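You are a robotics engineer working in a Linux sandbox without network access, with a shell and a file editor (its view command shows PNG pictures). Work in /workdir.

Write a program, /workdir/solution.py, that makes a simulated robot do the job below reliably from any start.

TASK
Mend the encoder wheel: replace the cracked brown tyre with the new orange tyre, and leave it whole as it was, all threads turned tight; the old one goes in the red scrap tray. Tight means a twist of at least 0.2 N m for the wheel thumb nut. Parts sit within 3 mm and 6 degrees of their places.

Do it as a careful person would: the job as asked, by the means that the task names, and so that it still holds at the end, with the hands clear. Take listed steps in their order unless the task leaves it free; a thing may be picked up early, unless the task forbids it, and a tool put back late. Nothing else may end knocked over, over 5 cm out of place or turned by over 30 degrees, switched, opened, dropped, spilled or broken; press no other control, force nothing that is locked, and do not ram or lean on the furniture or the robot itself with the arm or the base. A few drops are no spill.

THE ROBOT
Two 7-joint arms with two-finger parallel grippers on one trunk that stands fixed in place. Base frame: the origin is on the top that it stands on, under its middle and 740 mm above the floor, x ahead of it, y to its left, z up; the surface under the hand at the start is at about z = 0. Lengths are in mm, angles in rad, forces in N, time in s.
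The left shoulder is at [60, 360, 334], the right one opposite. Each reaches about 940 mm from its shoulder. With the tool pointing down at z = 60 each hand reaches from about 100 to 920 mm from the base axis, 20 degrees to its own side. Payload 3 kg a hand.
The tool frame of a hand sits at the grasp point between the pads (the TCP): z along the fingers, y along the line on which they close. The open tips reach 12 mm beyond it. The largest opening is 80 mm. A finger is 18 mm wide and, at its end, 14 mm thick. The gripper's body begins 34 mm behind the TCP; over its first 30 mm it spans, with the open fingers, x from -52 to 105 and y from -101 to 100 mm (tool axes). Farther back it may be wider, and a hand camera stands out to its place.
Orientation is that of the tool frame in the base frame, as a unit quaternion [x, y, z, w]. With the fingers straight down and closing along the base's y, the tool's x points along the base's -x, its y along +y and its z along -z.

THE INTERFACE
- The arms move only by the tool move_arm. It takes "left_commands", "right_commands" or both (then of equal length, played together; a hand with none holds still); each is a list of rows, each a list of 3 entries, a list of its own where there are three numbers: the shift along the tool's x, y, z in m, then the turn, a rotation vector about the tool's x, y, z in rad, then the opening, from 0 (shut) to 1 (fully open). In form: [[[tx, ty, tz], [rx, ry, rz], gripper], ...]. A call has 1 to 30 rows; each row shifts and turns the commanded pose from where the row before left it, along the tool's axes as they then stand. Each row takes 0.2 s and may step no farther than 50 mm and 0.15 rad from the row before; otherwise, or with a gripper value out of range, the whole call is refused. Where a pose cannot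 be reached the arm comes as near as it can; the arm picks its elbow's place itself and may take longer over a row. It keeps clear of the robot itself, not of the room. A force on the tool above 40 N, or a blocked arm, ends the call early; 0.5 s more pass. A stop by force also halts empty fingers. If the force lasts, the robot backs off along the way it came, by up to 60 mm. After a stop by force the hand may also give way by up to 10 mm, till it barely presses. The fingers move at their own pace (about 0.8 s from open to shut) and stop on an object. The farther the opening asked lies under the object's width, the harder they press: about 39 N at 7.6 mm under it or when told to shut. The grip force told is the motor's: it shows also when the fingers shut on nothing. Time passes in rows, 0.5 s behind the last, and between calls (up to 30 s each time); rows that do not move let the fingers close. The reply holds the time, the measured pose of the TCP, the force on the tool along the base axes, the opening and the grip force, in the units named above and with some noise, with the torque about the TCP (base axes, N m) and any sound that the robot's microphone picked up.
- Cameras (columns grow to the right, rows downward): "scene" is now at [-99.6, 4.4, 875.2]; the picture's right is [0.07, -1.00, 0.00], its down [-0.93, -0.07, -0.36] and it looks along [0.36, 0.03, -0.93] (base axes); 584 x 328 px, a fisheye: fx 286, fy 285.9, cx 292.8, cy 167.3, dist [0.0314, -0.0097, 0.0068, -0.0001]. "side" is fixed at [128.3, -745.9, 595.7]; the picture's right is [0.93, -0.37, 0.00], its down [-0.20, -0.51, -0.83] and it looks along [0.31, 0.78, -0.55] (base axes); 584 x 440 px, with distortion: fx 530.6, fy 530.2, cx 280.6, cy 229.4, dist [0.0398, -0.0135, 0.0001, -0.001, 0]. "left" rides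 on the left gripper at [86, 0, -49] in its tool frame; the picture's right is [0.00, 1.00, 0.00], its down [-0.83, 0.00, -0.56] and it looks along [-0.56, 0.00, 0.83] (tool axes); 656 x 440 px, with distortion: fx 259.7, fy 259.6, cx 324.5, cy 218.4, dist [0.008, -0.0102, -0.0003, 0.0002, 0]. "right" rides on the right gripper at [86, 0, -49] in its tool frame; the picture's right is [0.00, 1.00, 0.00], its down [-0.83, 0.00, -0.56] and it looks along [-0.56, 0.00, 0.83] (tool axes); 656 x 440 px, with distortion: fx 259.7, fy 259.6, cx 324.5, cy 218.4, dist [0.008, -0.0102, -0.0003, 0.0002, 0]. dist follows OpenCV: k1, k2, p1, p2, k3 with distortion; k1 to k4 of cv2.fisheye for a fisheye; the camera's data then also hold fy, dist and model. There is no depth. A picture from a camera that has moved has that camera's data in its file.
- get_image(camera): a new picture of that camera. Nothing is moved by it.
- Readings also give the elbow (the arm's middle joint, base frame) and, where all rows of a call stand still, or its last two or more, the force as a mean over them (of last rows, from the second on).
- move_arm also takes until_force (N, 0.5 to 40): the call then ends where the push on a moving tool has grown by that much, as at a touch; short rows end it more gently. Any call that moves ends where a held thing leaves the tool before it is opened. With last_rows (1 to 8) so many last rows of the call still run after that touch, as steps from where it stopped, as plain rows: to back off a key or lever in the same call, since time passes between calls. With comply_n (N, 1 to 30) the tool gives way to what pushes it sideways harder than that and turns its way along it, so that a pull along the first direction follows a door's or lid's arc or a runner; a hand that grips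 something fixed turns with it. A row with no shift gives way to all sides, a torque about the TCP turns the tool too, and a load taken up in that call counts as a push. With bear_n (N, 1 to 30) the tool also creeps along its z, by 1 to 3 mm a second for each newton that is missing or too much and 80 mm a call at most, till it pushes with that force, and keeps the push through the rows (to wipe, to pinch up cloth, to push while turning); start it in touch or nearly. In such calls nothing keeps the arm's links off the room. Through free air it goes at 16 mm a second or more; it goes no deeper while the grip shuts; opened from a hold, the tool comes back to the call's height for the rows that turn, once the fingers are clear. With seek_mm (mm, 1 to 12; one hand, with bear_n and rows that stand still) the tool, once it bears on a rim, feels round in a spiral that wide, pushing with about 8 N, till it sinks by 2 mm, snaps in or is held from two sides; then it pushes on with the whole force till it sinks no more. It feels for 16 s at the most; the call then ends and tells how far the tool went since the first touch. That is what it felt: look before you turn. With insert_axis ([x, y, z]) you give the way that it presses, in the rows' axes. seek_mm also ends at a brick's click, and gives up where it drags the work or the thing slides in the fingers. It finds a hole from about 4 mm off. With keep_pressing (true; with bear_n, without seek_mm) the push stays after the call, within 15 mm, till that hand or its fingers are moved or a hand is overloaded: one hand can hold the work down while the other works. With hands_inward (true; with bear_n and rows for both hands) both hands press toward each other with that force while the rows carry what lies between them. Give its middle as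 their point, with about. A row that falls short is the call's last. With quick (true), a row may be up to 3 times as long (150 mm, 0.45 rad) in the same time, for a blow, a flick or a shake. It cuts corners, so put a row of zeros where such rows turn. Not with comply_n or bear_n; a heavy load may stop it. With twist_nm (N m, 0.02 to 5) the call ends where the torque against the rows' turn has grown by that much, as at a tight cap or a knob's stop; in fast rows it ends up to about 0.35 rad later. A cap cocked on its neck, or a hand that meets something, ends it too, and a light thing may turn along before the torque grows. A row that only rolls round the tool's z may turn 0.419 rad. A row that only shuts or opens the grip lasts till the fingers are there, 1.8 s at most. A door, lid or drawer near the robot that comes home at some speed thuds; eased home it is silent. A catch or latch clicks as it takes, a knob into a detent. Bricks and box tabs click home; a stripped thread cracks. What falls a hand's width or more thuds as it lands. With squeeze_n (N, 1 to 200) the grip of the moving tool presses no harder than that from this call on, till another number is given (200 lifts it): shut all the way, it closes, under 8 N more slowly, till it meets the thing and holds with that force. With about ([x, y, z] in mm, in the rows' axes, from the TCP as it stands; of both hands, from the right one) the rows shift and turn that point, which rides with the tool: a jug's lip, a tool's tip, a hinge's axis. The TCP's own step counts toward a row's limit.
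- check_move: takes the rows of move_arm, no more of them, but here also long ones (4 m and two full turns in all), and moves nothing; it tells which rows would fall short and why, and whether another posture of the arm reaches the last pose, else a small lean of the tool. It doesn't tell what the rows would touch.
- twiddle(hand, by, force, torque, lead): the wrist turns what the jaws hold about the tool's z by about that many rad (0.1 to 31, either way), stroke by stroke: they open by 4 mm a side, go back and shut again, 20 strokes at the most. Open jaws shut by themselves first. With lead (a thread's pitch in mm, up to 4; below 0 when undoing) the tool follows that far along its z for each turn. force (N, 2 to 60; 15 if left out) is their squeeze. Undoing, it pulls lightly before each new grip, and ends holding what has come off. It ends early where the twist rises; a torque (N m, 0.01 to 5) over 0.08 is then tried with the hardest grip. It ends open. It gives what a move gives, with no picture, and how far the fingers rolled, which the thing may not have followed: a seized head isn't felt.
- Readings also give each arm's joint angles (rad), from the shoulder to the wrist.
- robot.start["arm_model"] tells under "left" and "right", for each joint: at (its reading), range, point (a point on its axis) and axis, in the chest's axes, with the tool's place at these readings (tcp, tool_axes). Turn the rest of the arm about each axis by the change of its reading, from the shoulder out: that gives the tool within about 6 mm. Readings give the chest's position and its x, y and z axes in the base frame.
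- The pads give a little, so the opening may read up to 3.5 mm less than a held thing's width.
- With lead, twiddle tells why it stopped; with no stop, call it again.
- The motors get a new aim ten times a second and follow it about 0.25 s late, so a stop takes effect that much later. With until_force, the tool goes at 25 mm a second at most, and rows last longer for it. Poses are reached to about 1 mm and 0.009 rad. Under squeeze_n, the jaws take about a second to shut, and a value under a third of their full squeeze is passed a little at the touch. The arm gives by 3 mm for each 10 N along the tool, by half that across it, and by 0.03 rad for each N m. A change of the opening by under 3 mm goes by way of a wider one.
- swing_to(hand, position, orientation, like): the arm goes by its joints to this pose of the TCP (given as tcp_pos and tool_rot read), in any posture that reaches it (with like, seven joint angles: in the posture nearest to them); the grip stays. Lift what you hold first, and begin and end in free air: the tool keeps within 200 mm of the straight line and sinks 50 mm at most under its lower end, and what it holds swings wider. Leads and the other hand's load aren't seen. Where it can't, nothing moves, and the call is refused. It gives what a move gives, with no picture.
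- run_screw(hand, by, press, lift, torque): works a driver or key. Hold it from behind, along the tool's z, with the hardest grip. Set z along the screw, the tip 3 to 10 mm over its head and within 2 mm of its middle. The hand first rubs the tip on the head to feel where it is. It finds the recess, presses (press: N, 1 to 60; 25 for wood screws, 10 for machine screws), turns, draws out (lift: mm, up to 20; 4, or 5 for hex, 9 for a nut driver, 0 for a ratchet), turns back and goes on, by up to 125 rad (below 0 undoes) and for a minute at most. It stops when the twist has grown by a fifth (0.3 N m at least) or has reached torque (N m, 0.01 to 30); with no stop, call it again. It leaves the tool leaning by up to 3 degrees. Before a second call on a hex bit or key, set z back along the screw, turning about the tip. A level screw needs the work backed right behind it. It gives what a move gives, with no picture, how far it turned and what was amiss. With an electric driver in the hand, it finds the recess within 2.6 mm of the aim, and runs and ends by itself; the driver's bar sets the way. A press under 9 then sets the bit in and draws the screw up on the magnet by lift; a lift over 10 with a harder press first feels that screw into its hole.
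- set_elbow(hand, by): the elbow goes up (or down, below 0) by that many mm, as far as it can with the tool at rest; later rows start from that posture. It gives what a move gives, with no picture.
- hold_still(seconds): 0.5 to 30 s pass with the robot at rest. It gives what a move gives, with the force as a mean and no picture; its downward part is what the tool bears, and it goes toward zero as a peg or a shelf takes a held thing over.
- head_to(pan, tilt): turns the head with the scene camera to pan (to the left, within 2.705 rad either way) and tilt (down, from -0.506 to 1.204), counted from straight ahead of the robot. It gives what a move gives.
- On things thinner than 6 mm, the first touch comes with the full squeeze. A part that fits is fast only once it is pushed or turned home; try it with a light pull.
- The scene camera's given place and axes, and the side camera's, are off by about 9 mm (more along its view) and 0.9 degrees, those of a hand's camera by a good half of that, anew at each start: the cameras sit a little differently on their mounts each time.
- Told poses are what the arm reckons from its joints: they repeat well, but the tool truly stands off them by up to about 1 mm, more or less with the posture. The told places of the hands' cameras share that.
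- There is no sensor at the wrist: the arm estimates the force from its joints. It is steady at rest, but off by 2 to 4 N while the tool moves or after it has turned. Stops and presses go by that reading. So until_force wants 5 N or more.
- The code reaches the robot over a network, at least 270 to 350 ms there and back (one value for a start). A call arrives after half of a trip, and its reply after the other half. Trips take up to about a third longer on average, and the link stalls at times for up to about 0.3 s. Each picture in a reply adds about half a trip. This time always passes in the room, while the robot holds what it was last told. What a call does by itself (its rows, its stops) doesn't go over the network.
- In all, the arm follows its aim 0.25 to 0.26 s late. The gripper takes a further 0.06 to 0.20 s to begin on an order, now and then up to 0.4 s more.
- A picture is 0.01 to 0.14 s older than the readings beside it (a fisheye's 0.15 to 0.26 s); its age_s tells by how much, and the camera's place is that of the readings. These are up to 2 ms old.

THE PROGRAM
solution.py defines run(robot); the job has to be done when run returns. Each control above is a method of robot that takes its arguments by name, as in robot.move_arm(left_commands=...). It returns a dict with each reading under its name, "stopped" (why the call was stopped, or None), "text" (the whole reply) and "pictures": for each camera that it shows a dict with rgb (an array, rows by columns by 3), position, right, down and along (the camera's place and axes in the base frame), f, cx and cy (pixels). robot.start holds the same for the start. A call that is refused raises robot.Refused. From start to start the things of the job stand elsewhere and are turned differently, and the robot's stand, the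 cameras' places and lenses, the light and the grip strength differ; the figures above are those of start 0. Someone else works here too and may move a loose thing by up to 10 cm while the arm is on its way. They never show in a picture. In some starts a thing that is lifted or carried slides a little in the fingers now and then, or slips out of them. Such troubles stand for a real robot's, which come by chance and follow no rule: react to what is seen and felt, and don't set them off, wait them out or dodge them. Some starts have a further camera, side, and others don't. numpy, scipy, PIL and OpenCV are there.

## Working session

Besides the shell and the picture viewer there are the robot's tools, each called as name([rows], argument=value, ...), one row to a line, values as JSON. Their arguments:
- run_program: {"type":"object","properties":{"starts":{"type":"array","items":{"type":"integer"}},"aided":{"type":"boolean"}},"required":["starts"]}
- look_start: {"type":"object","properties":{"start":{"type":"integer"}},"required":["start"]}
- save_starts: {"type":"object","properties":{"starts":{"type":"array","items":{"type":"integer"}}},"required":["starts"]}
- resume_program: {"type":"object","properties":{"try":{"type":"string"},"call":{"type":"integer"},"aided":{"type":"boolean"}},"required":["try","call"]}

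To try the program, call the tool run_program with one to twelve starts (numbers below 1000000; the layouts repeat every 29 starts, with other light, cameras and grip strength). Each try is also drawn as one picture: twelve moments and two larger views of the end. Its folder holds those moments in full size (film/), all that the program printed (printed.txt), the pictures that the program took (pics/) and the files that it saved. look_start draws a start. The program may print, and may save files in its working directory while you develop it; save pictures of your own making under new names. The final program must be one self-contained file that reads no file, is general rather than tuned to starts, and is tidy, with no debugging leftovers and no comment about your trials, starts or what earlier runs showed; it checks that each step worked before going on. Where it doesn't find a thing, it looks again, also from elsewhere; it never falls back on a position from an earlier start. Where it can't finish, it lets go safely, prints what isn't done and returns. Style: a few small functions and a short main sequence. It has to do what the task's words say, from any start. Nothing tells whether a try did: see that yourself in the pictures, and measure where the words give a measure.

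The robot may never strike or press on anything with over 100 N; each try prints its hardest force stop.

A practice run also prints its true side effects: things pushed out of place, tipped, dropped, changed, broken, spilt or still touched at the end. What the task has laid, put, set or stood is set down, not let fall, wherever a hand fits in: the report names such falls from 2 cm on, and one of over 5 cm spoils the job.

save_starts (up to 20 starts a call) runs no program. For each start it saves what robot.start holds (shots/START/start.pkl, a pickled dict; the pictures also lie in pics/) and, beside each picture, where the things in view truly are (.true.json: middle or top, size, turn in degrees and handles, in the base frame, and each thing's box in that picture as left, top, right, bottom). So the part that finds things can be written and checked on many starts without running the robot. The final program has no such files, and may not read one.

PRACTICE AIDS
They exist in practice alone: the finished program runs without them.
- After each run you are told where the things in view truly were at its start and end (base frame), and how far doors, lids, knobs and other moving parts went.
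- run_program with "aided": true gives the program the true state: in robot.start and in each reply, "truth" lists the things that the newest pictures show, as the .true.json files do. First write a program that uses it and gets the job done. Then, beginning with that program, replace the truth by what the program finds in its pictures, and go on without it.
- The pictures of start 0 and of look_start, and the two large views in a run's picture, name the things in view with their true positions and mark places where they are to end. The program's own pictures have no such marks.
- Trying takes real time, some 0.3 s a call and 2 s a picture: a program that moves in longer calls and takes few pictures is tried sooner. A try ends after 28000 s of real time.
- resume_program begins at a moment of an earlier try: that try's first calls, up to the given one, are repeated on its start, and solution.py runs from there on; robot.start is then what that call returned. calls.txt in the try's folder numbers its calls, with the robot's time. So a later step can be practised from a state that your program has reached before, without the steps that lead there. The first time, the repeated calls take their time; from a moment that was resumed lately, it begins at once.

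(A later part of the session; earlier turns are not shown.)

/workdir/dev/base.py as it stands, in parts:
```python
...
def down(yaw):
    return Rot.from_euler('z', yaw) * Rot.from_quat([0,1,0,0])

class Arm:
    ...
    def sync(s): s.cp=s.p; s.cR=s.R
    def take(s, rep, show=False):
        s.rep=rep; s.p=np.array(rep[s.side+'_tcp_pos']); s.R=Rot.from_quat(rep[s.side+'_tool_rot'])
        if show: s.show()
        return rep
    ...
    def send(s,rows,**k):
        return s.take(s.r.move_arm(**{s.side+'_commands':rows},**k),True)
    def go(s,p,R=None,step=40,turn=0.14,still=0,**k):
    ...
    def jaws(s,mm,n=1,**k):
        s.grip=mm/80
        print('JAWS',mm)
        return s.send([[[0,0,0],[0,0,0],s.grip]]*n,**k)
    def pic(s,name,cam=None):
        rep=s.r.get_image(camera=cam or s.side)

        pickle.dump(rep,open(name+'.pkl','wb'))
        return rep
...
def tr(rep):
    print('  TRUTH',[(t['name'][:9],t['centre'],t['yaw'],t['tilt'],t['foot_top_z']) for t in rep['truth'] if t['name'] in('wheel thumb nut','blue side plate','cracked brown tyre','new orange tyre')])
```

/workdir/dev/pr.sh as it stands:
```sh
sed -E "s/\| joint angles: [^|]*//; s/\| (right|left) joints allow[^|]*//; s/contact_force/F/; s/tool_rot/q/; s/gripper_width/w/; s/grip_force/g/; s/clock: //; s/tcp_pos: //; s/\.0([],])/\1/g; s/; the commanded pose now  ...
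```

View /workdir/dev/a.png

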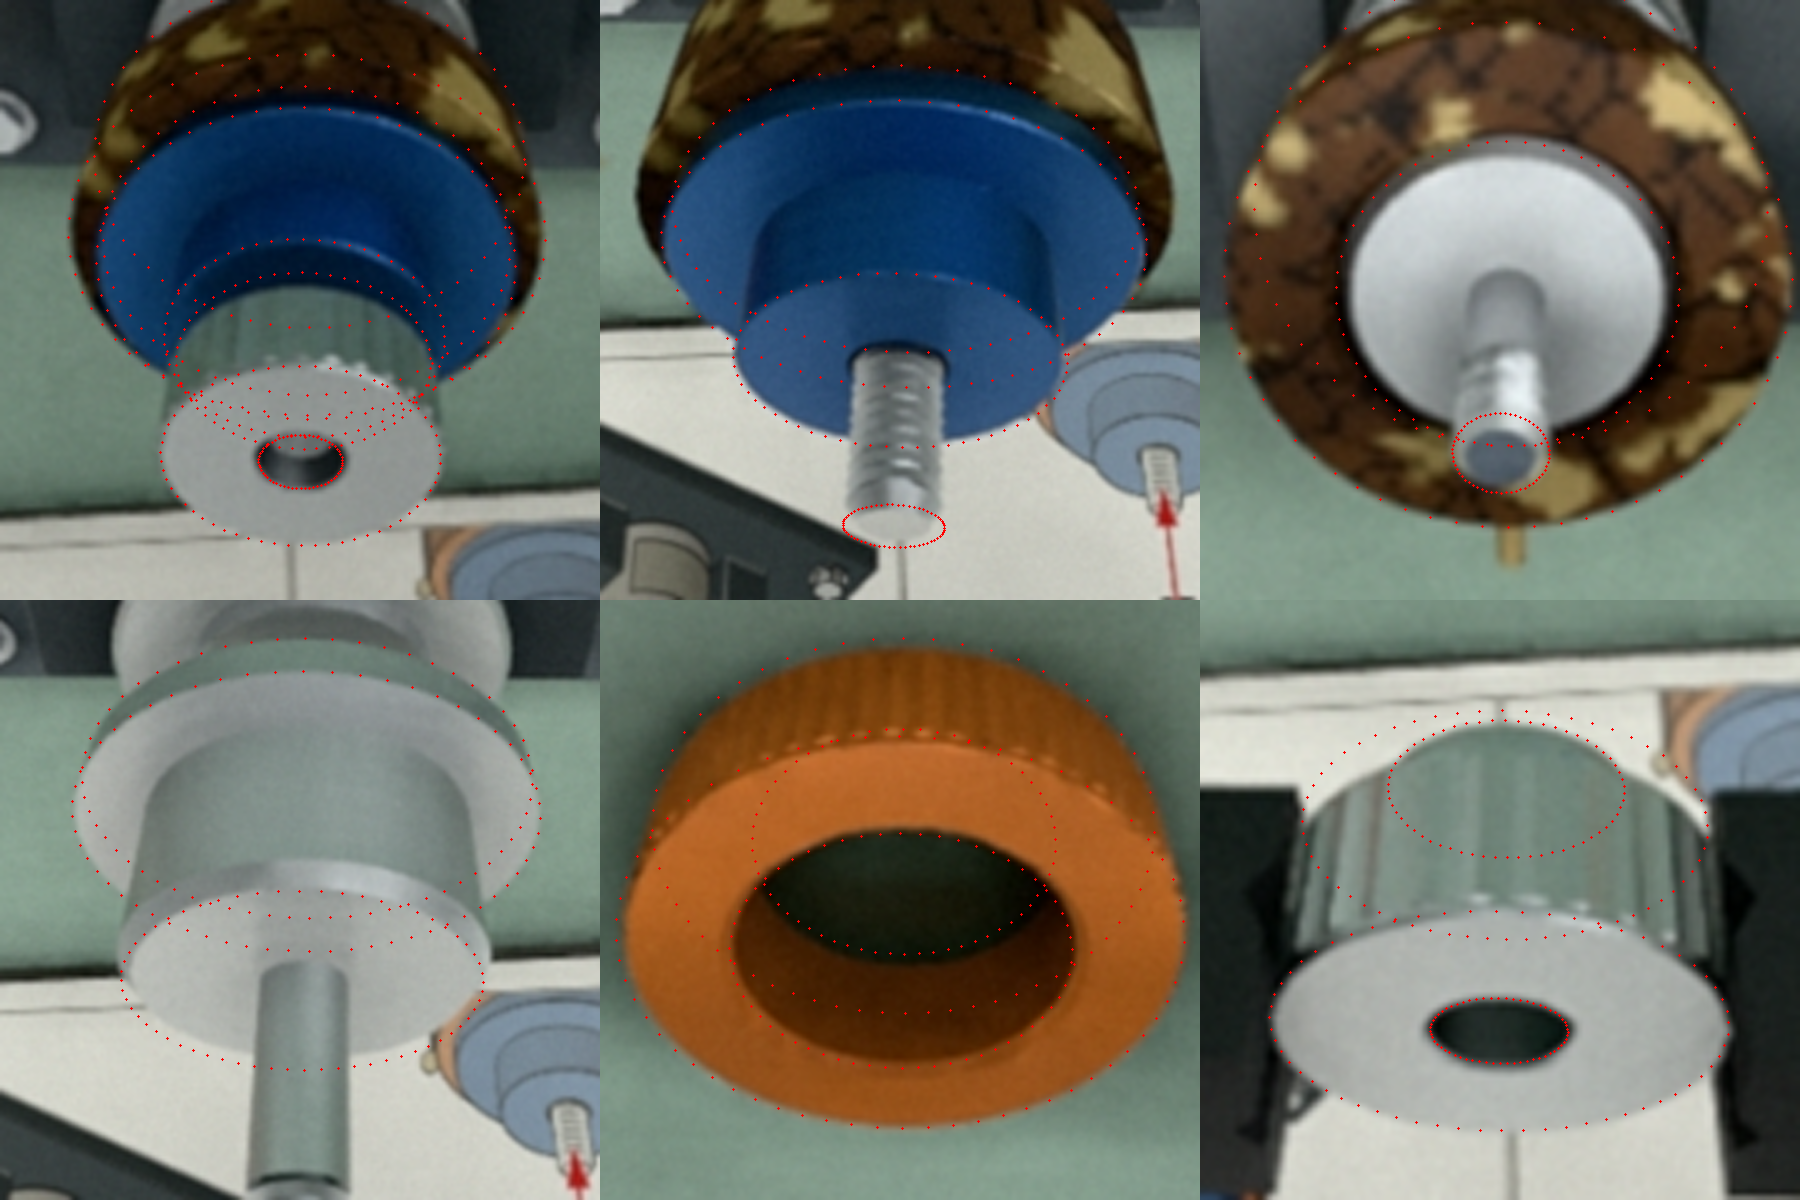

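```bash
cd /workdir; sed -n 13,22p runs/007_start0/calls.txt; cat > dev/e6.py <<'E'
def run(robot):
    R=Arm(robot,'right'); R.grip=0
    w=np.array([270.,-50,0]); D=down(0)
    R.show=lambda:None
    def at(p):
        R.go(p,D,step=10,still=1)
        if np.linalg.norm(R.p-p)>0.8: R.sync(); R.go(p,D,still=1)
    import builtins
    for o in [(0.5,0),(0.5,1),(0.5,-1),(0.5,1.7),(0.5,-1.7),(0.5,2.5),(2,0),(-1,0),(3,0),(-2,0),(0.5,0)]:
        at(w+[*o,129]); a=R.p-w
        rep=R.go(w+[*o,112],D,step=1,until_force=7)
        t=[t for t in R.pic('a')['truth'] if 'nut' in t['name']][0]
        print('RES',o,a.round(1),(R.p-w).round(1),rep['right_contact_force'],rep['right_gripper_width'],rep['stopped'] and rep['stopped'][:75],t['centre'],t['tilt'],t['foot_top_z'])
        R.go(R.cp+[0,0,10],D,step=3)
    R.go(w+[*o,112],D,step=1,until_force=7)
    del R.show
    for i in range(5):
        rep=R.take(robot.twiddle(hand='right',by=31,force=20,lead=1.25,torque=0.3),True)
        tr(R.pic('a'))
        if rep['stopped']: break
E
cat dev/base.py dev/e6.py > solution.py
```

```text
13 180.0 s twiddle
14 198.1 s twiddle
15 198.4 s get_image
16 200.5 s move_arm
17 200.9 s get_image
18 206.1 s move_arm
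19 209.2 s move_arm
20 209.5 s get_image
21 210.8 s move_arm
22 211.2 s get_image
```

resume_program(try="007_start0", call=19, aided=true)

```text
start 0: the program ran to its end; ended at 569 s after 57 calls; force stops 0; side effects: none; picture: runs/010_start0/film.png
truly, at the start (base frame, mm): new orange tyre middle [249.0, 197.0, 8.0], turned 84.0 degrees; blue side plate middle [270.0, -50.0, 91.0], turned -90.0 degrees; wheel thumb nut middle [270.0, -50.0, 105.0], turned -90.0 degrees; cracked brown tyre middle [270.0, -50.0, 76.0], turned -90.0 degrees; scrap top [320.0, -285.0, 4.0], turned -90.0 degrees; leaflet middle [532.0, -114.0, 133.0], turned -84.0 degrees; red scrap tray middle [320.0, -285.0, 14.0], turned -90.0 degrees; smooth black tyre middle [385.0, 150.0, 8.0], turned -90.0 degrees; core tube middle [365.0, -565.0, 26.0], turned -90.0 degrees; core tube middle [361.0, -625.0, 26.0], turned -90.0 degrees; needle holder middle [295.0, -605.0, 14.0], turned -90.0 degrees
truly, at the end (base frame, mm): new orange tyre middle [249.0, 197.0, 8.0], turned 84.0 degrees; blue side plate middle [270.0, -50.0, 91.0], turned -93.0 degrees; wheel thumb nut middle [270.0, -50.0, 105.0], turned -90.0 degrees; cracked brown tyre middle [270.0, -50.0, 76.0], turned -92.0 degrees; scrap top [320.0, -285.0, 4.0], turned -90.0 degrees; smooth black tyre middle [385.0, 150.0, 8.0], turned -90.0 degrees; leaflet middle [532.0, -114.0, 133.0], turned -84.0 degrees; red scrap tray middle [320.0, -285.0, 14.0], turned -90.0 degrees
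.0, 0, [102.0, 117.0]), ('cracked b', [270.0, -50.0, 76.0], -90.0, 0, [68.0, 84.0])]
clock: 409.5 | tcp_pos: [270.3, -49.9, 120.3] | tool_rot: [0.713, 0.701, -0.002, -0.008] | contact_force: [-1.2, 0.2, -0.5] | mean force: [-1.46, 0.15, -0.33] | torque: [0.12, 0.08, 0.18] | gripper_width: 39.5 | grip_force: 0.1 | joint angles: [-0.4, -0.288, 1.51, 2.768, 0.689, 0.49, 2.068] | fingers rolled: 15.708 | strokes: 6 []
  TRUTH [('new orang', [249.0, 197.0, 8.0], 84.0, 0, [0.0, 16.0]), ('blue side', [270.0, -50.0, 91.0], -90.0, 0, [84.0, 98.0]), ('wheel thu', [270.0, -50.0, 107.0], -13.0, 0, [99.0, 114.0]), ('cracked b', [270.0, -50.0, 76.0], -90.0, 0, [68.0, 84.0])]
clock: 473.3 | tcp_pos: [269.5, -50.2, 119.3] | tool_rot: [-0.114, 0.993, 0.002, -0.009] | contact_force: [-0.1, -0.2, -0.2] | mean force: [-0.4, -0.28, -0.09] | torque: [0.05, -0.13, 0.03] | gripper_width: 39.8 | grip_force: 0.1 | joint angles: [0.239, -0.058, 0.763, 2.803, 0.152, 0.391, 0.63] | fingers rolled: 11.798 | strokes: 6 []
  TRUTH [('new orang', [249.0, 197.0, 8.0], 84.0, 0, [0.0, 16.0]), ('blue side', [270.0, -50.0, 91.0], -91.0, 0, [84.0, 98.0]), ('wheel thu', [270.0, -50.0, 105.0], -86.0, 0, [98.0, 113.0]), ('cracked b', [270.0, -50.0, 76.0], -91.0, 0, [68.0, 84.0])]
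clock: 539.7 | tcp_pos: [270.5, -49.8, 119.5] | tool_rot: [-0.618, 0.786, 0.004, -0.004] | contact_force: [-0.3, -0.6, 1.1] | mean force: [-0.23, -0.55, 1.2] | torque: [0.14, -0.41, -0.05] | gripper_width: 40.6 | grip_force: 0.0 | joint angles: [0.452, -0.047, 0.539, 2.803, 0.091, 0.386, -0.428] | fingers rolled: 11.502 | strokes: 6 []
  TRUTH [('new orang', [249.0, 197.0, 8.0], 84.0, 0, [0.0, 16.0]), ('blue side', [270.0, -50.0, 91.0], -93.0, 0, [84.0, 98.0]), ('wheel thu', [270.0, -50.0, 105.0], -89.0, 0, [98.0, 113.0]), ('cracked b', [270.0, -50.0, 76.0], -91.0, 0, [68.0, 84.0])]
clock: 568.5 | tcp_pos: [270.4, -50.9, 119.7] | tool_rot: [0.737, -0.676, -0.006, 0.004] | contact_force: [-0.5, -1.9, 1.0] | mean force: [-0.45, -2.0, 1.0] | torque: [0.29, -0.38, -0.09] | gripper_width: 40.6 | grip_force: 0.1 | joint angles: [0.494, -0.049, 0.494, 2.805, 0.098, 0.387, -0.761] | fingers rolled: 2.793 | strokes: 4 | stopped: the twist at the wrist rose to the torque asked for []
  TRUTH [('new orang', [249.0, 197.0, 8.0], 84.0, 0, [0.0, 16.0]), ('blue side', [270.0, -50.0, 91.0], -93.0, 0, [84.0, 98.0]), ('wheel thu', [270.0, -50.0, 105.0], -90.0, 0, [98.0, 113.0]), ('cracked b', [270.0, -50.0, 76.0], -92.0, 0, [68.0, 84.0])]
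```

```bash
cd /workdir; dev/pr.sh runs/010_start0/printed.txt | grep -v ^GO | sed -E "s/, \('cracked[^)]*\)//" | cut -c1-520
```

```text
RES (0.5, 0) [  1.   -0.2 128.6] [  0.4  -0.2 120.6] [0.2, 0, 0.4] 26.3 stopped in row 10 (right hand): the force on the tool changed by as much as [270, -50, 113] 0 [105, 120]
RES (0.5, 1) [  0.4   1.1 129. ] [  0.8   0.8 124.1] [-0.3, -0.3, 1.2] 26.3 stopped in row 8 (right hand): the force on the tool changed by as much as  [270, -49, 116] 0 [108, 124]
RES (0.5, -1) [  0.6  -0.7 129.1] [  0.6   0.  121.5] [-1.2, -0.1, 0.2] 26.3 stopped in row 10 (right hand): the force on the tool changed by as much as [270, -50, 113] 0 [105, 120]
RES (0.5, 1.7) [  0.6   2.  128.8] [  0.8   1.5 125.1] [-1.2, -0.4, 1] 26.0 stopped in row 7 (right hand): the force on the tool changed by as much as  [270, -48, 116] 1 [109, 124]
RES (0.5, -1.7) [  0.4  -1.6 129. ] [  0.7  -0.2 122.3] [0, 4.8, -1.4] 25.8 stopped in row 9 (right hand): the force on the tool changed by as much as  [270, -50, 113] 0 [105, 120]
RES (0.5, 2.5) [  0.7   2.6 129. ] [  1.2   2.  126.4] [0.5, -0.5, 0] 25.8 stopped in row 6 (right hand): the force on the tool changed by as much as  [271, -48, 117] 0 [110, 125]
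RES (2, 0) [  1.8   0.6 129.2] [1.700e+00 1.000e-01 1.252e+02] [0, -0.5, 0.9] 25.8 stopped in row 7 (right hand): the force on the tool changed by as much as  [271, -50, 116] 0 [108, 124]
RES (-1, 0) [-1.100e+00  1.000e-01  1.291e+02] [  0.2   0.  122.7] [0.3, -1, 0.2] 25.8 stopped in row 9 (right hand): the force on the tool changed by as much as  [270, -50, 113] 0 [105, 120]
RES (3, 0) [  3.   -0.2 128.5] [ 4.700e+00 -1.000e-01  1.268e+02] [-3.3, 0.5, -2.3] 25.5 stopped in row 5 (right hand): the force on the tool changed by as much as  [270, -50, 113] 0 [105, 120]
RES (-2, 0) [ -0.6   1.1 130.6] [ -1.7   0.5 127. ] [0.2, 0.2, 2.1] 25.8 stopped in row 5 (right hand): the force on the tool changed by as much as  [265, -50, 114] 24 [101, 128]
RES (0.5, 0) [ 1.000e-01 -3.000e-01  1.284e+02] [  0.5  -0.2 127.1] [-0.5, 0.3, 0.3] 25.8 stopped in row 4 (right hand): the force on the tool changed by as much as  [268, -50, 114] 24 [101, 128]
345.8 | [270.2, -50.2, 124.8] | q: [0.712, 0.702, -0.003, -0.001] | F: [-2.7, 1.3, -1.3] | mean force: [-2.61, 1.21, -1.81] | torque: [-0.01, -0.1, 0.14] | w: 40.6 | g: 0.0 | fingers rolled: 17.279 | strokes: 7 []
  TRUTH [('new orang', [249, 197, 8], 84, 0, [0, 16]), ('blue side', [270, -50, 91], -90, 0, [84, 98]), ('wheel thu', [270, -50, 110], 165, 0, [102, 117])]
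409.5 | [270.3, -49.9, 120.3] | q: [0.713, 0.701, -0.002, -0.008] | F: [-1.2, 0.2, -0.5] | mean force: [-1.46, 0.15, -0.33] | torque: [0.12, 0.08, 0.18] | w: 39.5 | g: 0.1 | fingers rolled: 15.708 | strokes: 6 []
  TRUTH [('new orang', [249, 197, 8], 84, 0, [0, 16]), ('blue side', [270, -50, 91], -90, 0, [84, 98]), ('wheel thu', [270, -50, 107], -13, 0, [99, 114])]
473.3 | [269.5, -50.2, 119.3] | q: [-0.114, 0.993, 0.002, -0.009] | F: [-0.1, -0.2, -0.2] | mean force: [-0.4, -0.28, -0.09] | torque: [0.05, -0.13, 0.03] | w: 39.8 | g: 0.1 | fingers rolled: 11.798 | strokes: 6 []
  TRUTH [('new orang', [249, 197, 8], 84, 0, [0, 16]), ('blue side', [270, -50, 91], -91, 0, [84, 98]), ('wheel thu', [270, -50, 105], -86, 0, [98, 113])]
539.7 | [270.5, -49.8, 119.5] | q: [-0.618, 0.786, 0.004, -0.004] | F: [-0.3, -0.6, 1.1] | mean force: [-0.23, -0.55, 1.2] | torque: [0.14, -0.41, -0.05] | w: 40.6 | g: 0.0 | fingers rolled: 11.502 | strokes: 6 []
  TRUTH [('new orang', [249, 197, 8], 84, 0, [0, 16]), ('blue side', [270, -50, 91], -93, 0, [84, 98]), ('wheel thu', [270, -50, 105], -89, 0, [98, 113])]
568.5 | [270.4, -50.9, 119.7] | q: [0.737, -0.676, -0.006, 0.004] | F: [-0.5, -1.9, 1] | mean force: [-0.45, -2, 1] | torque: [0.29, -0.38, -0.09] | w: 40.6 | g: 0.1 | fingers rolled: 2.793 | strokes: 4 | stopped: the twist at the wrist rose to the torque asked for []
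  TRUTH [('new orang', [249, 197, 8], 84, 0, [0, 16]), ('blue side', [270, -50, 91], -93, 0, [84, 98]), ('wheel thu', [270, -50, 105], -90, 0, [98, 113])]
```

```bash
cd /workdir; cat > dev/e7.py <<'E'
def run(robot):
    R=Arm(robot,'right'); R.grip=0
    w=np.array([270.,-50,0]); D=down(0)
    def nut():
        t=[t for t in R.pic('a')['truth'] if 'nut' in t['name']][0]; print('   NUT',t['centre'],t['yaw'])
    def roll(a,n,**k):
        print('ROLL',a,n,k); return R.send([[[0,0,a*1.25/6.283/1000],[0,0,a],R.grip]]*n+[[[0,0,0],[0,0,0],R.grip]]*2,**k)
    R.jaws(0,n=2,squeeze_n=200)
    for i in range(4): roll(-0.015,1)
    nut()
    roll(-0.1,8); nut()
    roll(0.05,3); nut()
    roll(0.03,28,twist_nm=0.3); nut()
    for i in range(8): roll(0.015,1)
    nut()
    roll(0.03,5); nut()
    for i in range(6): roll(-0.02,1)
    nut()
    roll(-0.1,12); nut()
    R.take(robot.twiddle(hand='right',by=31,force=30,lead=1.25,torque=0.4),True); nut()
    R.jaws(0,n=2,squeeze_n=200)
    for i in range(6): roll(-0.015,1)
    nut()
E
cat dev/base.py dev/e7.py > solution.py
```

```text
(no output)
```

resume_program(try="005_start0", call=6, aided=true)

```text
start 0: the program ran to its end; ended at 111 s after 42 calls; force stops 0; side effects: et nut is still touched; picture: runs/011_start0/film.png
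truly, at the start (base frame, mm): new orange tyre middle [249.0, 197.0, 8.0], turned 84.0 degrees; blue side plate middle [270.0, -50.0, 91.0], turned -90.0 degrees; wheel thumb nut middle [270.0, -50.0, 105.0], turned -90.0 degrees; cracked brown tyre middle [270.0, -50.0, 76.0], turned -90.0 degrees; scrap top [320.0, -285.0, 4.0], turned -90.0 degrees; leaflet middle [532.0, -114.0, 133.0], turned -84.0 degrees; red scrap tray middle [320.0, -285.0, 14.0], turned -90.0 degrees; smooth black tyre middle [385.0, 150.0, 8.0], turned -90.0 degrees; core tube middle [365.0, -565.0, 26.0], turned -90.0 degrees; core tube middle [361.0, -625.0, 26.0], turned -90.0 degrees; needle holder middle [295.0, -605.0, 14.0], turned -90.0 degrees
truly, at the end (base frame, mm): new orange tyre middle [249.0, 197.0, 8.0], turned 84.0 degrees; blue side plate middle [270.0, -50.0, 91.0], turned -90.0 degrees; wheel thumb nut middle [270.0, -50.0, 105.0], turned -147.0 degrees; cracked brown tyre middle [270.0, -50.0, 76.0], turned -90.0 degrees; scrap top [320.0, -285.0, 4.0], turned -90.0 degrees; smooth black tyre middle [385.0, 150.0, 8.0], turned -90.0 degrees; red scrap tray middle [320.0, -285.0, 14.0], turned -90.0 degrees; leaflet middle [532.0, -114.0, 133.0], turned -84.0 degrees
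ripper_width: 25.5 | grip_force: 38.9 | joint angles: [0.398, -0.016, 0.579, 2.806, 0.03, 0.347, -1.913] | right joints allow a turn about the tool's z of: [3.84, -1.745] []
ROLL -0.015 1 {}
clock: 102.5 | tcp_pos: [271.1, -50.4, 110.9] | tool_rot: [0.991, -0.136, -0.001, 0.0] | contact_force: [0.6, 1.0, -0.5] | mean force: [-0.58, 0.3, -0.23] | torque: [-0.39, -0.27, -0.25] | gripper_width: 25.5 | grip_force: 39.5 | joint angles: [0.398, -0.016, 0.579, 2.806, 0.028, 0.347, -1.918] | right joints allow a turn about the tool's z of: [4.014, -1.571] []
ROLL -0.015 1 {}
clock: 104.0 | tcp_pos: [271.2, -50.4, 110.9] | tool_rot: [0.992, -0.128, -0.001, 0.0] | contact_force: [-0.3, -0.1, -0.8] | mean force: [-0.04, 0.31, -0.4] | torque: [-0.29, -0.31, -0.38] | gripper_width: 25.5 | grip_force: 39.3 | joint angles: [0.398, -0.016, 0.579, 2.806, 0.028, 0.347, -1.932] | right joints allow a turn about the tool's z of: [4.014, -1.571] []
ROLL -0.015 1 {}
clock: 105.5 | tcp_pos: [271.2, -50.4, 110.9] | tool_rot: [0.993, -0.121, -0.001, 0.0] | contact_force: [1.4, 0.5, -0.4] | mean force: [0.28, 0.09, -0.17] | torque: [-0.34, -0.19, -0.47] | gripper_width: 25.5 | grip_force: 38.7 | joint angles: [0.398, -0.014, 0.579, 2.806, 0.026, 0.349, -1.948] | right joints allow a turn about the tool's z of: [4.014, -1.571] []
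ROLL -0.015 1 {}
clock: 107.0 | tcp_pos: [271.3, -50.4, 110.9] | tool_rot: [0.994, -0.113, -0.001, 0.0] | contact_force: [0.1, -1.3, 1.0] | mean force: [0.32, -0.51, -0.42] | torque: [-0.38, -0.21, -0.5] | gripper_width: 25.5 | grip_force: 39.0 | joint angles: [0.4, -0.014, 0.578, 2.806, 0.026, 0.347, -1.962] | right joints allow a turn about the tool's z of: [4.014, -1.571] []
ROLL -0.015 1 {}
clock: 108.4 | tcp_pos: [271.3, -50.4, 110.9] | tool_rot: [0.994, -0.105, -0.001, 0.0] | contact_force: [0.6, -0.2, -0.7] | mean force: [0.35, -0.45, -0.4] | torque: [-0.27, -0.32, -0.52] | gripper_width: 25.5 | grip_force: 39.3 | joint angles: [0.4, -0.014, 0.578, 2.806, 0.026, 0.347, -1.976] | right joints allow a turn about the tool's z of: [4.014, -1.571] []
ROLL -0.015 1 {}
clock: 110.0 | tcp_pos: [271.3, -50.4, 110.9] | tool_rot: [0.995, -0.098, 0.0, 0.0] | contact_force: [3.6, 0.4, -1.4] | mean force: [3.42, -0.05, -1.23] | torque: [-0.12, -0.3, -0.5] | gripper_width: 25.5 | grip_force: 38.9 | joint angles: [0.4, -0.014, 0.578, 2.806, 0.024, 0.347, -1.99] | right joints allow a turn about the tool's z of: [4.014, -1.571] []
   NUT [270.0, -50.0, 105.0] -147.0
```

```bash
cd /workdir; dev/pr.sh runs/011_start0/printed.txt | grep -v ^GO | sed -E "s/\| F[^|]*//; s/\| mean[^|]*//" | tr '\n' '~' | sed -E 's/\}~/} /g' | tr '~' '\n'| cut -c1-320
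```

```text
JAWS 0
11.9 | [269.6, -49.9, 112] | q: [0, 1, 0.003, -0.001] | torque: [0, 0.1, 0.33] | w: 26.3 | g: 37.9 
ROLL -0.015 1 {} 13.4 | [269.6, -49.9, 112] | q: [-0.008, 1, 0.003, -0.001] | torque: [0.05, 0.08, 0.2] | w: 26.3 | g: 37.7 
ROLL -0.015 1 {} 15.0 | [269.6, -49.9, 112] | q: [-0.014, 1, 0.002, -0.001] | torque: [0.05, 0.01, 0.16] | w: 26.3 | g: 37.7 
ROLL -0.015 1 {} 16.5 | [269.7, -49.9, 112] | q: [-0.023, 1, 0.003, -0.001] | torque: [0.09, 0.11, 0.1] | w: 26.3 | g: 37.2 
ROLL -0.015 1 {} 17.9 | [269.7, -50, 112] | q: [-0.03, 1, 0.003, -0.001] | torque: [0.04, 0.05, 0.05] | w: 26.3 | g: 38.0 
   NUT [270, -50, 105] -86.0
ROLL -0.1 8 {} 21.4 | [269.8, -50.2, 112.2] | q: [-0.416, 0.909, 0.002, -0.001] | torque: [0.08, -0.18, 0.06] | w: 26.3 | g: 37.8 
   NUT [270, -50, 106] -41.0
ROLL 0.05 3 {} 23.8 | [269.7, -50.1, 112.1] | q: [-0.351, 0.936, 0.002, -0.002] | torque: [0.23, -0.02, 0.13] | w: 26.3 | g: 37.7 
   NUT [270, -50, 106] -49.0
ROLL 0.03 28 {'twist_nm': 0.3} 33.6 | [269.7, -49.9, 112] | q: [0.063, 0.998, 0.004, 0] | torque: [-0.2, -0.04, 0.07] | w: 26.3 | g: 37.5 
   NUT [270, -50, 105] -97.0
ROLL 0.015 1 {} 35.7 | [269.7, -49.9, 112] | q: [0.071, 0.997, 0.003, 0] | torque: [-0.15, 0.09, 0.03] | w: 26.3 | g: 37.7 
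ROLL 0.015 1 {} 37.1 | [269.7, -49.9, 112] | q: [0.078, 0.997, 0.003, 0] | torque: [-0.15, 0.09, 0.14] | w: 26.3 | g: 37.8 
ROLL 0.015 1 {} 38.6 | [269.7, -49.9, 111.9] | q: [0.086, 0.996, 0.004, 0] | torque: [-0.05, 0.04, 0.13] | w: 26.3 | g: 37.7 
ROLL 0.015 1 {} 40.3 | [269.6, -49.9, 111.9] | q: [0.092, 0.996, 0.003, 0] | torque: [-0.08, 0.09, 0.08] | w: 26.3 | g: 37.6 
ROLL 0.015 1 {} 41.8 | [269.6, -49.9, 111.9] | q: [0.099, 0.995, 0.003, 0.001] | torque: [-0.22, -0.01, -0.1] | w: 26.3 | g: 37.5 
ROLL 0.015 1 {} 43.3 | [269.7, -49.9, 111.9] | q: [0.107, 0.994, 0.003, -0.003] | torque: [-0.18, -0.09, -0.14] | w: 26.3 | g: 37.8 
ROLL 0.015 1 {} 44.8 | [269.7, -49.9, 111.9] | q: [0.115, 0.993, 0.003, -0.003] | torque: [-0.17, -0.1, -0.07] | w: 26.3 | g: 37.6 
ROLL 0.015 1 {} 46.3 | [269.7, -49.9, 111.9] | q: [0.123, 0.992, 0.003, -0.002] | torque: [-0.14, -0.15, -0.04] | w: 26.3 | g: 37.9 
   NUT [270, -50, 105] -104.0
ROLL 0.03 5 {} 49.1 | [269.7, -49.8, 111.9] | q: [0.196, 0.981, 0.003, -0.002] | torque: [-0.19, 0.11, 0.06] | w: 26.3 | g: 37.8 
   NUT [270, -50, 105] -112.0
ROLL -0.02 1 {} 51.1 | [269.7, -49.8, 111.9] | q: [0.189, 0.982, 0.004, -0.002] | torque: [-0.21, 0.13, -0.19] | w: 26.3 | g: 37.8 
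ROLL -0.02 1 {} 52.6 | [269.7, -49.8, 111.9] | q: [0.181, 0.983, 0.004, -0.002] | torque: [-0.21, 0.09, -0.14] | w: 26.3 | g: 37.6 
ROLL -0.02 1 {} 54.1 | [269.7, -49.8, 111.9] | q: [0.169, 0.986, 0.002, -0.002] | torque: [-0.2, 0.05, -0.08] | w: 26.3 | g: 37.4 
ROLL -0.02 1 {} 55.6 | [269.7, -49.8, 111.9] | q: [0.161, 0.987, 0.002, -0.001] | torque: [-0.18, 0.08, -0.2] | w: 26.3 | g: 37.5 
ROLL -0.02 1 {} 57.1 | [269.7, -49.8, 111.9] | q: [0.15, 0.989, 0.002, -0.002] | torque: [-0.08, -0.01, -0.18] | w: 26.3 | g: 37.3 
ROLL -0.02 1 {} 58.6 | [269.7, -49.8, 111.9] | q: [0.141, 0.99, 0.002, -0.002] | torque: [-0.07, 0.16, -0.22] | w: 26.3 | g: 37.4 
   NUT [270, -50, 105] -106.0
ROLL -0.1 12 {} 62.8 | [269.8, -50.2, 112.1] | q: [-0.445, 0.896, 0.001, -0.002] | torque: [-0.09, -0.29, -0.25] | w: 26.3 | g: 37.8 
   NUT [270, -50, 106] -37.0
98.7 | [271.1, -50.4, 110.9] | q: [0.99, -0.138, -0.001, 0] | torque: [-0.23, -0.26, -0.17] | w: 40.6 | g: 0.0 | fingers rolled: 2.234 | strokes: 5 | stopped: the twist at the wrist rose to the torque asked for []
   NUT [270, -50, 105] -150.0
JAWS 0
101.0 | [271.1, -50.4, 110.9] | q: [0.99, -0.138, -0.001, 0] | torque: [-0.44, -0.37, -0.08] | w: 25.5 | g: 38.9 
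ROLL -0.015 1 {} 102.5 | [271.1, -50.4, 110.9] | q: [0.991, -0.136, -0.001, 0] | torque: [-0.39, -0.27, -0.25] | w: 25.5 | g: 39.5 
ROLL -0.015 1 {} 104.0 | [271.2, -50.4, 110.9] | q: [0.992, -0.128, -0.001, 0] | torque: [-0.29, -0.31, -0.38] | w: 25.5 | g: 39.3 
ROLL -0.015 1 {} 105.5 | [271.2, -50.4, 110.9] | q: [0.993, -0.121, -0.001, 0] | torque: [-0.34, -0.19, -0.47] | w: 25.5 | g: 38.7 
ROLL -0.015 1 {} 107.0 | [271.3, -50.4, 110.9] | q: [0.994, -0.113, -0.001, 0] | torque: [-0.38, -0.21, -0.5] | w: 25.5 | g: 39.0 
ROLL -0.015 1 {} 108.4 | [271.3, -50.4, 110.9] | q: [0.994, -0.105, -0.001, 0] | torque: [-0.27, -0.32, -0.52] | w: 25.5 | g: 39.3 
ROLL -0.015 1 {} 110.0 | [271.3, -50.4, 110.9] | q: [0.995, -0.098, 0, 0] | torque: [-0.12, -0.3, -0.5] | w: 25.5 | g: 38.9 
   NUT [270, -50, 105] -147.0
```

```bash
cd /workdir; cat > dev/e8.py <<'E'
def run(robot):
    R=Arm(robot,'right'); R.grip=0; R.show=lambda:None
    def nut():
        t=[t for t in R.pic('a')['truth'] if 'nut' in t['name']][0]; return t['centre'],t['yaw']
    def tq():
        return np.array([robot.hold_still(seconds=0.5)['right_torque'][2] for i in range(4)])
    for i in range(14):
        R.jaws(0,n=2,squeeze_n=200)
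        rep=R.send([[[0,0,0],[0,0,0.05],0]]*4)
        a=tq(); R.jaws(36); b=tq()
        print('RES',a,b,round(a.mean()-b.mean(),3),nut(),rep['right_gripper_width'],rep.get('heard'),rep['stopped'])
        if i%3==2: R.send([[[0,0,0],[0,0,-0.15],R.grip]]*4)
E
cat dev/base.py dev/e8.py > solution.py
```

```text
(no output)
```

resume_program(try="005_start0", call=6, aided=true)

```text
start 0: the program ran to its end; ended at 246 s after 172 calls; force stops 0; side effects: none; picture: runs/012_start0/film.png
truly, at the start (base frame, mm): new orange tyre middle [249.0, 197.0, 8.0], turned 84.0 degrees; blue side plate middle [270.0, -50.0, 91.0], turned -90.0 degrees; wheel thumb nut middle [270.0, -50.0, 105.0], turned -90.0 degrees; cracked brown tyre middle [270.0, -50.0, 76.0], turned -90.0 degrees; scrap top [320.0, -285.0, 4.0], turned -90.0 degrees; leaflet middle [532.0, -114.0, 133.0], turned -84.0 degrees; red scrap tray middle [320.0, -285.0, 14.0], turned -90.0 degrees; smooth black tyre middle [385.0, 150.0, 8.0], turned -90.0 degrees; core tube middle [365.0, -565.0, 26.0], turned -90.0 degrees; core tube middle [361.0, -625.0, 26.0], turned -90.0 degrees; needle holder middle [295.0, -605.0, 14.0], turned -90.0 degrees
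truly, at the end (base frame, mm): new orange tyre middle [249.0, 197.0, 8.0], turned 84.0 degrees; blue side plate middle [270.0, -50.0, 91.0], turned -95.0 degrees; wheel thumb nut middle [270.0, -50.0, 105.0], turned -157.0 degrees; cracked brown tyre middle [270.0, -50.0, 76.0], turned -92.0 degrees; scrap top [320.0, -285.0, 4.0], turned -90.0 degrees; smooth black tyre middle [385.0, 150.0, 8.0], turned -90.0 degrees; red scrap tray middle [320.0, -285.0, 14.0], turned -90.0 degrees; leaflet middle [532.0, -114.0, 133.0], turned -84.0 degrees
JAWS 0
JAWS 36
RES [0.19 0.18 0.18 0.2 ] [0.2  0.21 0.22 0.24] -0.03 ([270.0, -50.0, 105.0], -101.0) 26.3 None None
JAWS 0
JAWS 36
RES [0.19 0.26 0.1  0.14] [0.11 0.08 0.08 0.03] 0.098 ([270.0, -50.0, 105.0], -113.0) 26.3 None None
JAWS 0
JAWS 36
RES [0.21 0.26 0.06 0.15] [0.09 0.06 0.06 0.04] 0.108 ([270.0, -50.0, 105.0], -124.0) 26.3 None None
JAWS 0
JAWS 36
RES [0.26 0.12 0.17 0.07] [0.11 0.11 0.12 0.1 ] 0.045 ([270.0, -50.0, 105.0], -134.0) 26.0 None None
JAWS 0
JAWS 36
RES [0.18 0.14 0.22 0.31] [0.19 0.18 0.12 0.13] 0.058 ([270.0, -50.0, 105.0], -138.0) 26.0 None None
JAWS 0
JAWS 36
RES [0.42 0.37 0.35 0.38] [0.29 0.26 0.25 0.25] 0.118 ([270.0, -50.0, 105.0], -139.0) 25.5 None None
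JAWS 0
JAWS 36
RES [0.27 0.25 0.13 0.06] [0.11 0.11 0.12 0.13] 0.06 ([270.0, -50.0, 105.0], -145.0) 25.5 None None
JAWS 0
JAWS 36
RES [0.14 0.05 0.28 0.15] [0.04 0.08 0.06 0.06] 0.095 ([270.0, -50.0, 105.0], -155.0) 25.5 None None
JAWS 0
JAWS 36
RES [0.37 0.32 0.26 0.21] [0.19 0.21 0.21 0.24] 0.077 ([270.0, -50.0, 105.0], -155.0) 26.3 None None
JAWS 0
JAWS 36
RES [-0.05  0.07 -0.06  0.05] [0.05 0.06 0.06 0.03] -0.047 ([270.0, -50.0, 105.0], -155.0) 26.0 None None
JAWS 0
JAWS 36
RES [0.19 0.18 0.2  0.13] [-0.05 -0.06 -0.05 -0.05] 0.228 ([270.0, -50.0, 105.0], -156.0) 25.8 None None
JAWS 0
JAWS 36
RES [0.17 0.26 0.2  0.09] [0.03 0.02 0.   0.01] 0.165 ([270.0, -50.0, 105.0], -157.0) 26.3 None None
JAWS 0
JAWS 36
RES [0.04 0.05 0.22 0.05] [0.16 0.15 0.18 0.15] -0.07 ([270.0, -50.0, 105.0], -157.0) 26.0 None None
JAWS 0
JAWS 36
RES [0.17 0.17 0.19 0.12] [0.09 0.12 0.16 0.14] 0.035 ([270.0, -50.0, 105.0], -157.0) 25.5 None None
```

```bash
cd /workdir; cat > dev/e9.py <<'E'
def run(robot):
    R=Arm(robot,'right'); R.grip=0; R.show=lambda:None
    w=np.array([270.,-50,0]); D=down(0)
    def nut():
        t=[t for t in R.pic('a')['truth'] if 'nut' in t['name']][0]; return t['yaw']
    def yaw(): return R.R.as_euler('xyz')[2]
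    def roll(n,**k):
        j=R.rep['right_joint angles'][6]
        rep=R.send([[[0,0,0],[0,0,0.05*np.sign(n)],R.grip]]*abs(n),**k)
        return round(rep['right_joint angles'][6]-j,2),rep['right_torque'][2],(rep['stopped'] or '')[:90],rep.get('heard')
    def back():
        R.jaws(36); R.sync(); R.go(w+[0,0,111],down(1.0))
    back()
    for t in (0.1,0.15,0.2,0.3):
        print('RES free',t,roll(24,twist_nm=t)); back()
    R.jaws(0,n=2,squeeze_n=200); roll(-20)
    for t in (0.15,0.15,0.2,0.2,0.25,0.3,0.3,0.4,0.4,0.5,0.5,0.6,0.7,0.8):
        back(); R.jaws(0,n=2,squeeze_n=200)
        print('RES held',t,R.rep['right_torque'][2],roll(24,twist_nm=t),nut())
    for i in range(6):
        rep=R.send([[[0,0,-0.003],[0,0,0],0]]); print('RES pull',R.p,rep['right_contact_force'],rep['stopped'])
        if rep['stopped']: break
E
cat dev/base.py dev/e9.py > solution.py
```

```text
(no output)
```

resume_program(try="005_start0", call=6, aided=true)

```text
start 0: the program ran to its end; ended at 175 s after 92 calls; force stops 0; side effects: et nut is still touched; picture: runs/013_start0/film.png
truly, at the start (base frame, mm): new orange tyre middle [249.0, 197.0, 8.0], turned 84.0 degrees; blue side plate middle [270.0, -50.0, 91.0], turned -90.0 degrees; wheel thumb nut middle [270.0, -50.0, 105.0], turned -90.0 degrees; cracked brown tyre middle [270.0, -50.0, 76.0], turned -90.0 degrees; scrap top [320.0, -285.0, 4.0], turned -90.0 degrees; leaflet middle [532.0, -114.0, 133.0], turned -84.0 degrees; red scrap tray middle [320.0, -285.0, 14.0], turned -90.0 degrees; smooth black tyre middle [385.0, 150.0, 8.0], turned -90.0 degrees; core tube middle [365.0, -565.0, 26.0], turned -90.0 degrees; core tube middle [361.0, -625.0, 26.0], turned -90.0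 degrees; needle holder middle [295.0, -605.0, 14.0], turned -90.0 degrees
truly, at the end (base frame, mm): new orange tyre middle [249.0, 197.0, 8.0], turned 84.0 degrees; blue side plate middle [270.0, -50.0, 91.0], turned -95.0 degrees; wheel thumb nut middle [270.0, -50.0, 105.0], turned -160.0 degrees; cracked brown tyre middle [270.0, -50.0, 76.0], turned -93.0 degrees; scrap top [320.0, -285.0, 4.0], turned -90.0 degrees; smooth black tyre middle [385.0, 150.0, 8.0], turned -90.0 degrees; leaflet middle [532.0, -114.0, 133.0], turned -84.0 degrees; red scrap tray middle [320.0, -285.0, 14.0], turned -90.0 degrees
'stopped in row 14 (right hand): the torque grew by the amount asked; the commanded pose is', None) -67.0
JAWS 36
GO [270. -50. 111.]
JAWS 0
RES held 0.15 -0.21 (0.05, 0.16, 'stopped in row 3 (right hand): the torque grew by the amount asked; the commanded pose is ', None) -71.0
JAWS 36
GO [270. -50. 111.]
JAWS 0
RES held 0.2 0.15 (0.67, -0.1, 'stopped in row 15 (right hand): the torque grew by the amount asked; the commanded pose is', None) -110.0
JAWS 36
GO [270. -50. 111.]
JAWS 0
RES held 0.2 0.01 (0.29, -0.21, 'stopped in row 7 (right hand): the torque grew by the amount asked; the commanded pose is ', None) -124.0
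JAWS 36
GO [270. -50. 111.]
JAWS 0
RES held 0.25 -0.28 (0.07, 0.15, 'stopped in row 3 (right hand): the torque grew by the amount asked; the commanded pose is ', None) -127.0
JAWS 36
GO [270. -50. 111.]
JAWS 0
RES held 0.3 0.23 (0.06, -0.23, 'stopped in row 3 (right hand): the torque grew by the amount asked; the commanded pose is ', None) -132.0
JAWS 36
GO [270. -50. 111.]
JAWS 0
RES held 0.3 -0.1 (0.15, -0.26, 'stopped in row 4 (right hand): the torque grew by the amount asked; the commanded pose is ', None) -141.0
JAWS 36
GO [270. -50. 111.]
JAWS 0
RES held 0.4 -0.12 (0.07, -0.17, 'stopped in row 3 (right hand): the torque grew by the amount asked; the commanded pose is ', None) -141.0
JAWS 36
GO [270. -50. 111.]
JAWS 0
RES held 0.4 -0.16 (0.06, -0.04, 'stopped in row 3 (right hand): the torque grew by the amount asked; the commanded pose is ', None) -141.0
JAWS 36
GO [270. -50. 111.]
JAWS 0
RES held 0.5 0.13 (0.23, -0.12, 'stopped in row 6 (right hand): the torque grew by the amount asked; the commanded pose is ', None) -149.0
JAWS 36
GO [270. -50. 111.]
JAWS 0
RES held 0.5 -0.08 (0.25, -0.11, 'stopped in row 6 (right hand): the torque grew by the amount asked; the commanded pose is ', None) -150.0
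JAWS 36
GO [270. -50. 111.]
JAWS 0
RES held 0.6 -0.07 (0.31, 0.15, 'stopped in row 7 (right hand): the torque grew by the amount asked; the commanded pose is ', None) -153.0
JAWS 36
GO [270. -50. 111.]
JAWS 0
RES held 0.7 -0.01 (1.19, 0.39, '', None) -157.0
JAWS 36
GO [270. -50. 111.]
JAWS 0
RES held 0.8 0.24 (1.2, 0.16, '', None) -160.0
RES pull [270.5 -50.2 111. ] [1.8, 3.8, -8.9] None
RES pull [270.4 -50.2 111.1] [6.4, 8.3, -22.3] None
RES pull [270.  -50.1 113.4] [6.0, 9.0, -23.6] None
RES pull [269.7 -50.  116.2] [5.0, 8.9, -23.6] None
RES pull [269.3 -50.1 119. ] [3.0, 9.3, -24.3] None
RES pull [269.4 -50.  121.7] [5.0, 9.3, -23.9] None
```

```bash
cd /workdir; grep RES runs/013_start0/printed.txt
```

```text
RES free 0.1 (0.3, 0.09, 'stopped in row 7 (right hand): the torque grew by the amount asked; the commanded pose is ', None)
RES free 0.15 (0.76, 0.13, 'stopped in row 16 (right hand): the torque grew by the amount asked; the commanded pose is', None)
RES free 0.2 (1.2, -0.1, '', None)
RES free 0.3 (1.19, 0.04, '', None)
RES held 0.15 0.0 (0.61, 0.12, 'stopped in row 14 (right hand): the torque grew by the amount asked; the commanded pose is', None) -67.0
RES held 0.15 -0.21 (0.05, 0.16, 'stopped in row 3 (right hand): the torque grew by the amount asked; the commanded pose is ', None) -71.0
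RES held 0.2 0.15 (0.67, -0.1, 'stopped in row 15 (right hand): the torque grew by the amount asked; the commanded pose is', None) -110.0
RES held 0.2 0.01 (0.29, -0.21, 'stopped in row 7 (right hand): the torque grew by the amount asked; the commanded pose is ', None) -124.0
RES held 0.25 -0.28 (0.07, 0.15, 'stopped in row 3 (right hand): the torque grew by the amount asked; the commanded pose is ', None) -127.0
RES held 0.3 0.23 (0.06, -0.23, 'stopped in row 3 (right hand): the torque grew by the amount asked; the commanded pose is ', None) -132.0
RES held 0.3 -0.1 (0.15, -0.26, 'stopped in row 4 (right hand): the torque grew by the amount asked; the commanded pose is ', None) -141.0
RES held 0.4 -0.12 (0.07, -0.17, 'stopped in row 3 (right hand): the torque grew by the amount asked; the commanded pose is ', None) -141.0
RES held 0.4 -0.16 (0.06, -0.04, 'stopped in row 3 (right hand): the torque grew by the amount asked; the commanded pose is ', None) -141.0
RES held 0.5 0.13 (0.23, -0.12, 'stopped in row 6 (right hand): the torque grew by the amount asked; the commanded pose is ', None) -149.0
RES held 0.5 -0.08 (0.25, -0.11, 'stopped in row 6 (right hand): the torque grew by the amount asked; the commanded pose is ', None) -150.0
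RES held 0.6 -0.07 (0.31, 0.15, 'stopped in row 7 (right hand): the torque grew by the amount asked; the commanded pose is ', None) -153.0
RES held 0.7 -0.01 (1.19, 0.39, '', None) -157.0
RES held 0.8 0.24 (1.2, 0.16, '', None) -160.0
RES pull [270.5 -50.2 111. ] [1.8, 3.8, -8.9] None
RES pull [270.4 -50.2 111.1] [6.4, 8.3, -22.3] None
RES pull [270.  -50.1 113.4] [6.0, 9.0, -23.6] None
RES pull [269.7 -50.  116.2] [5.0, 8.9, -23.6] None
RES pull [269.3 -50.1 119. ] [3.0, 9.3, -24.3] None
RES pull [269.4 -50.  121.7] [5.0, 9.3, -23.9] None
```

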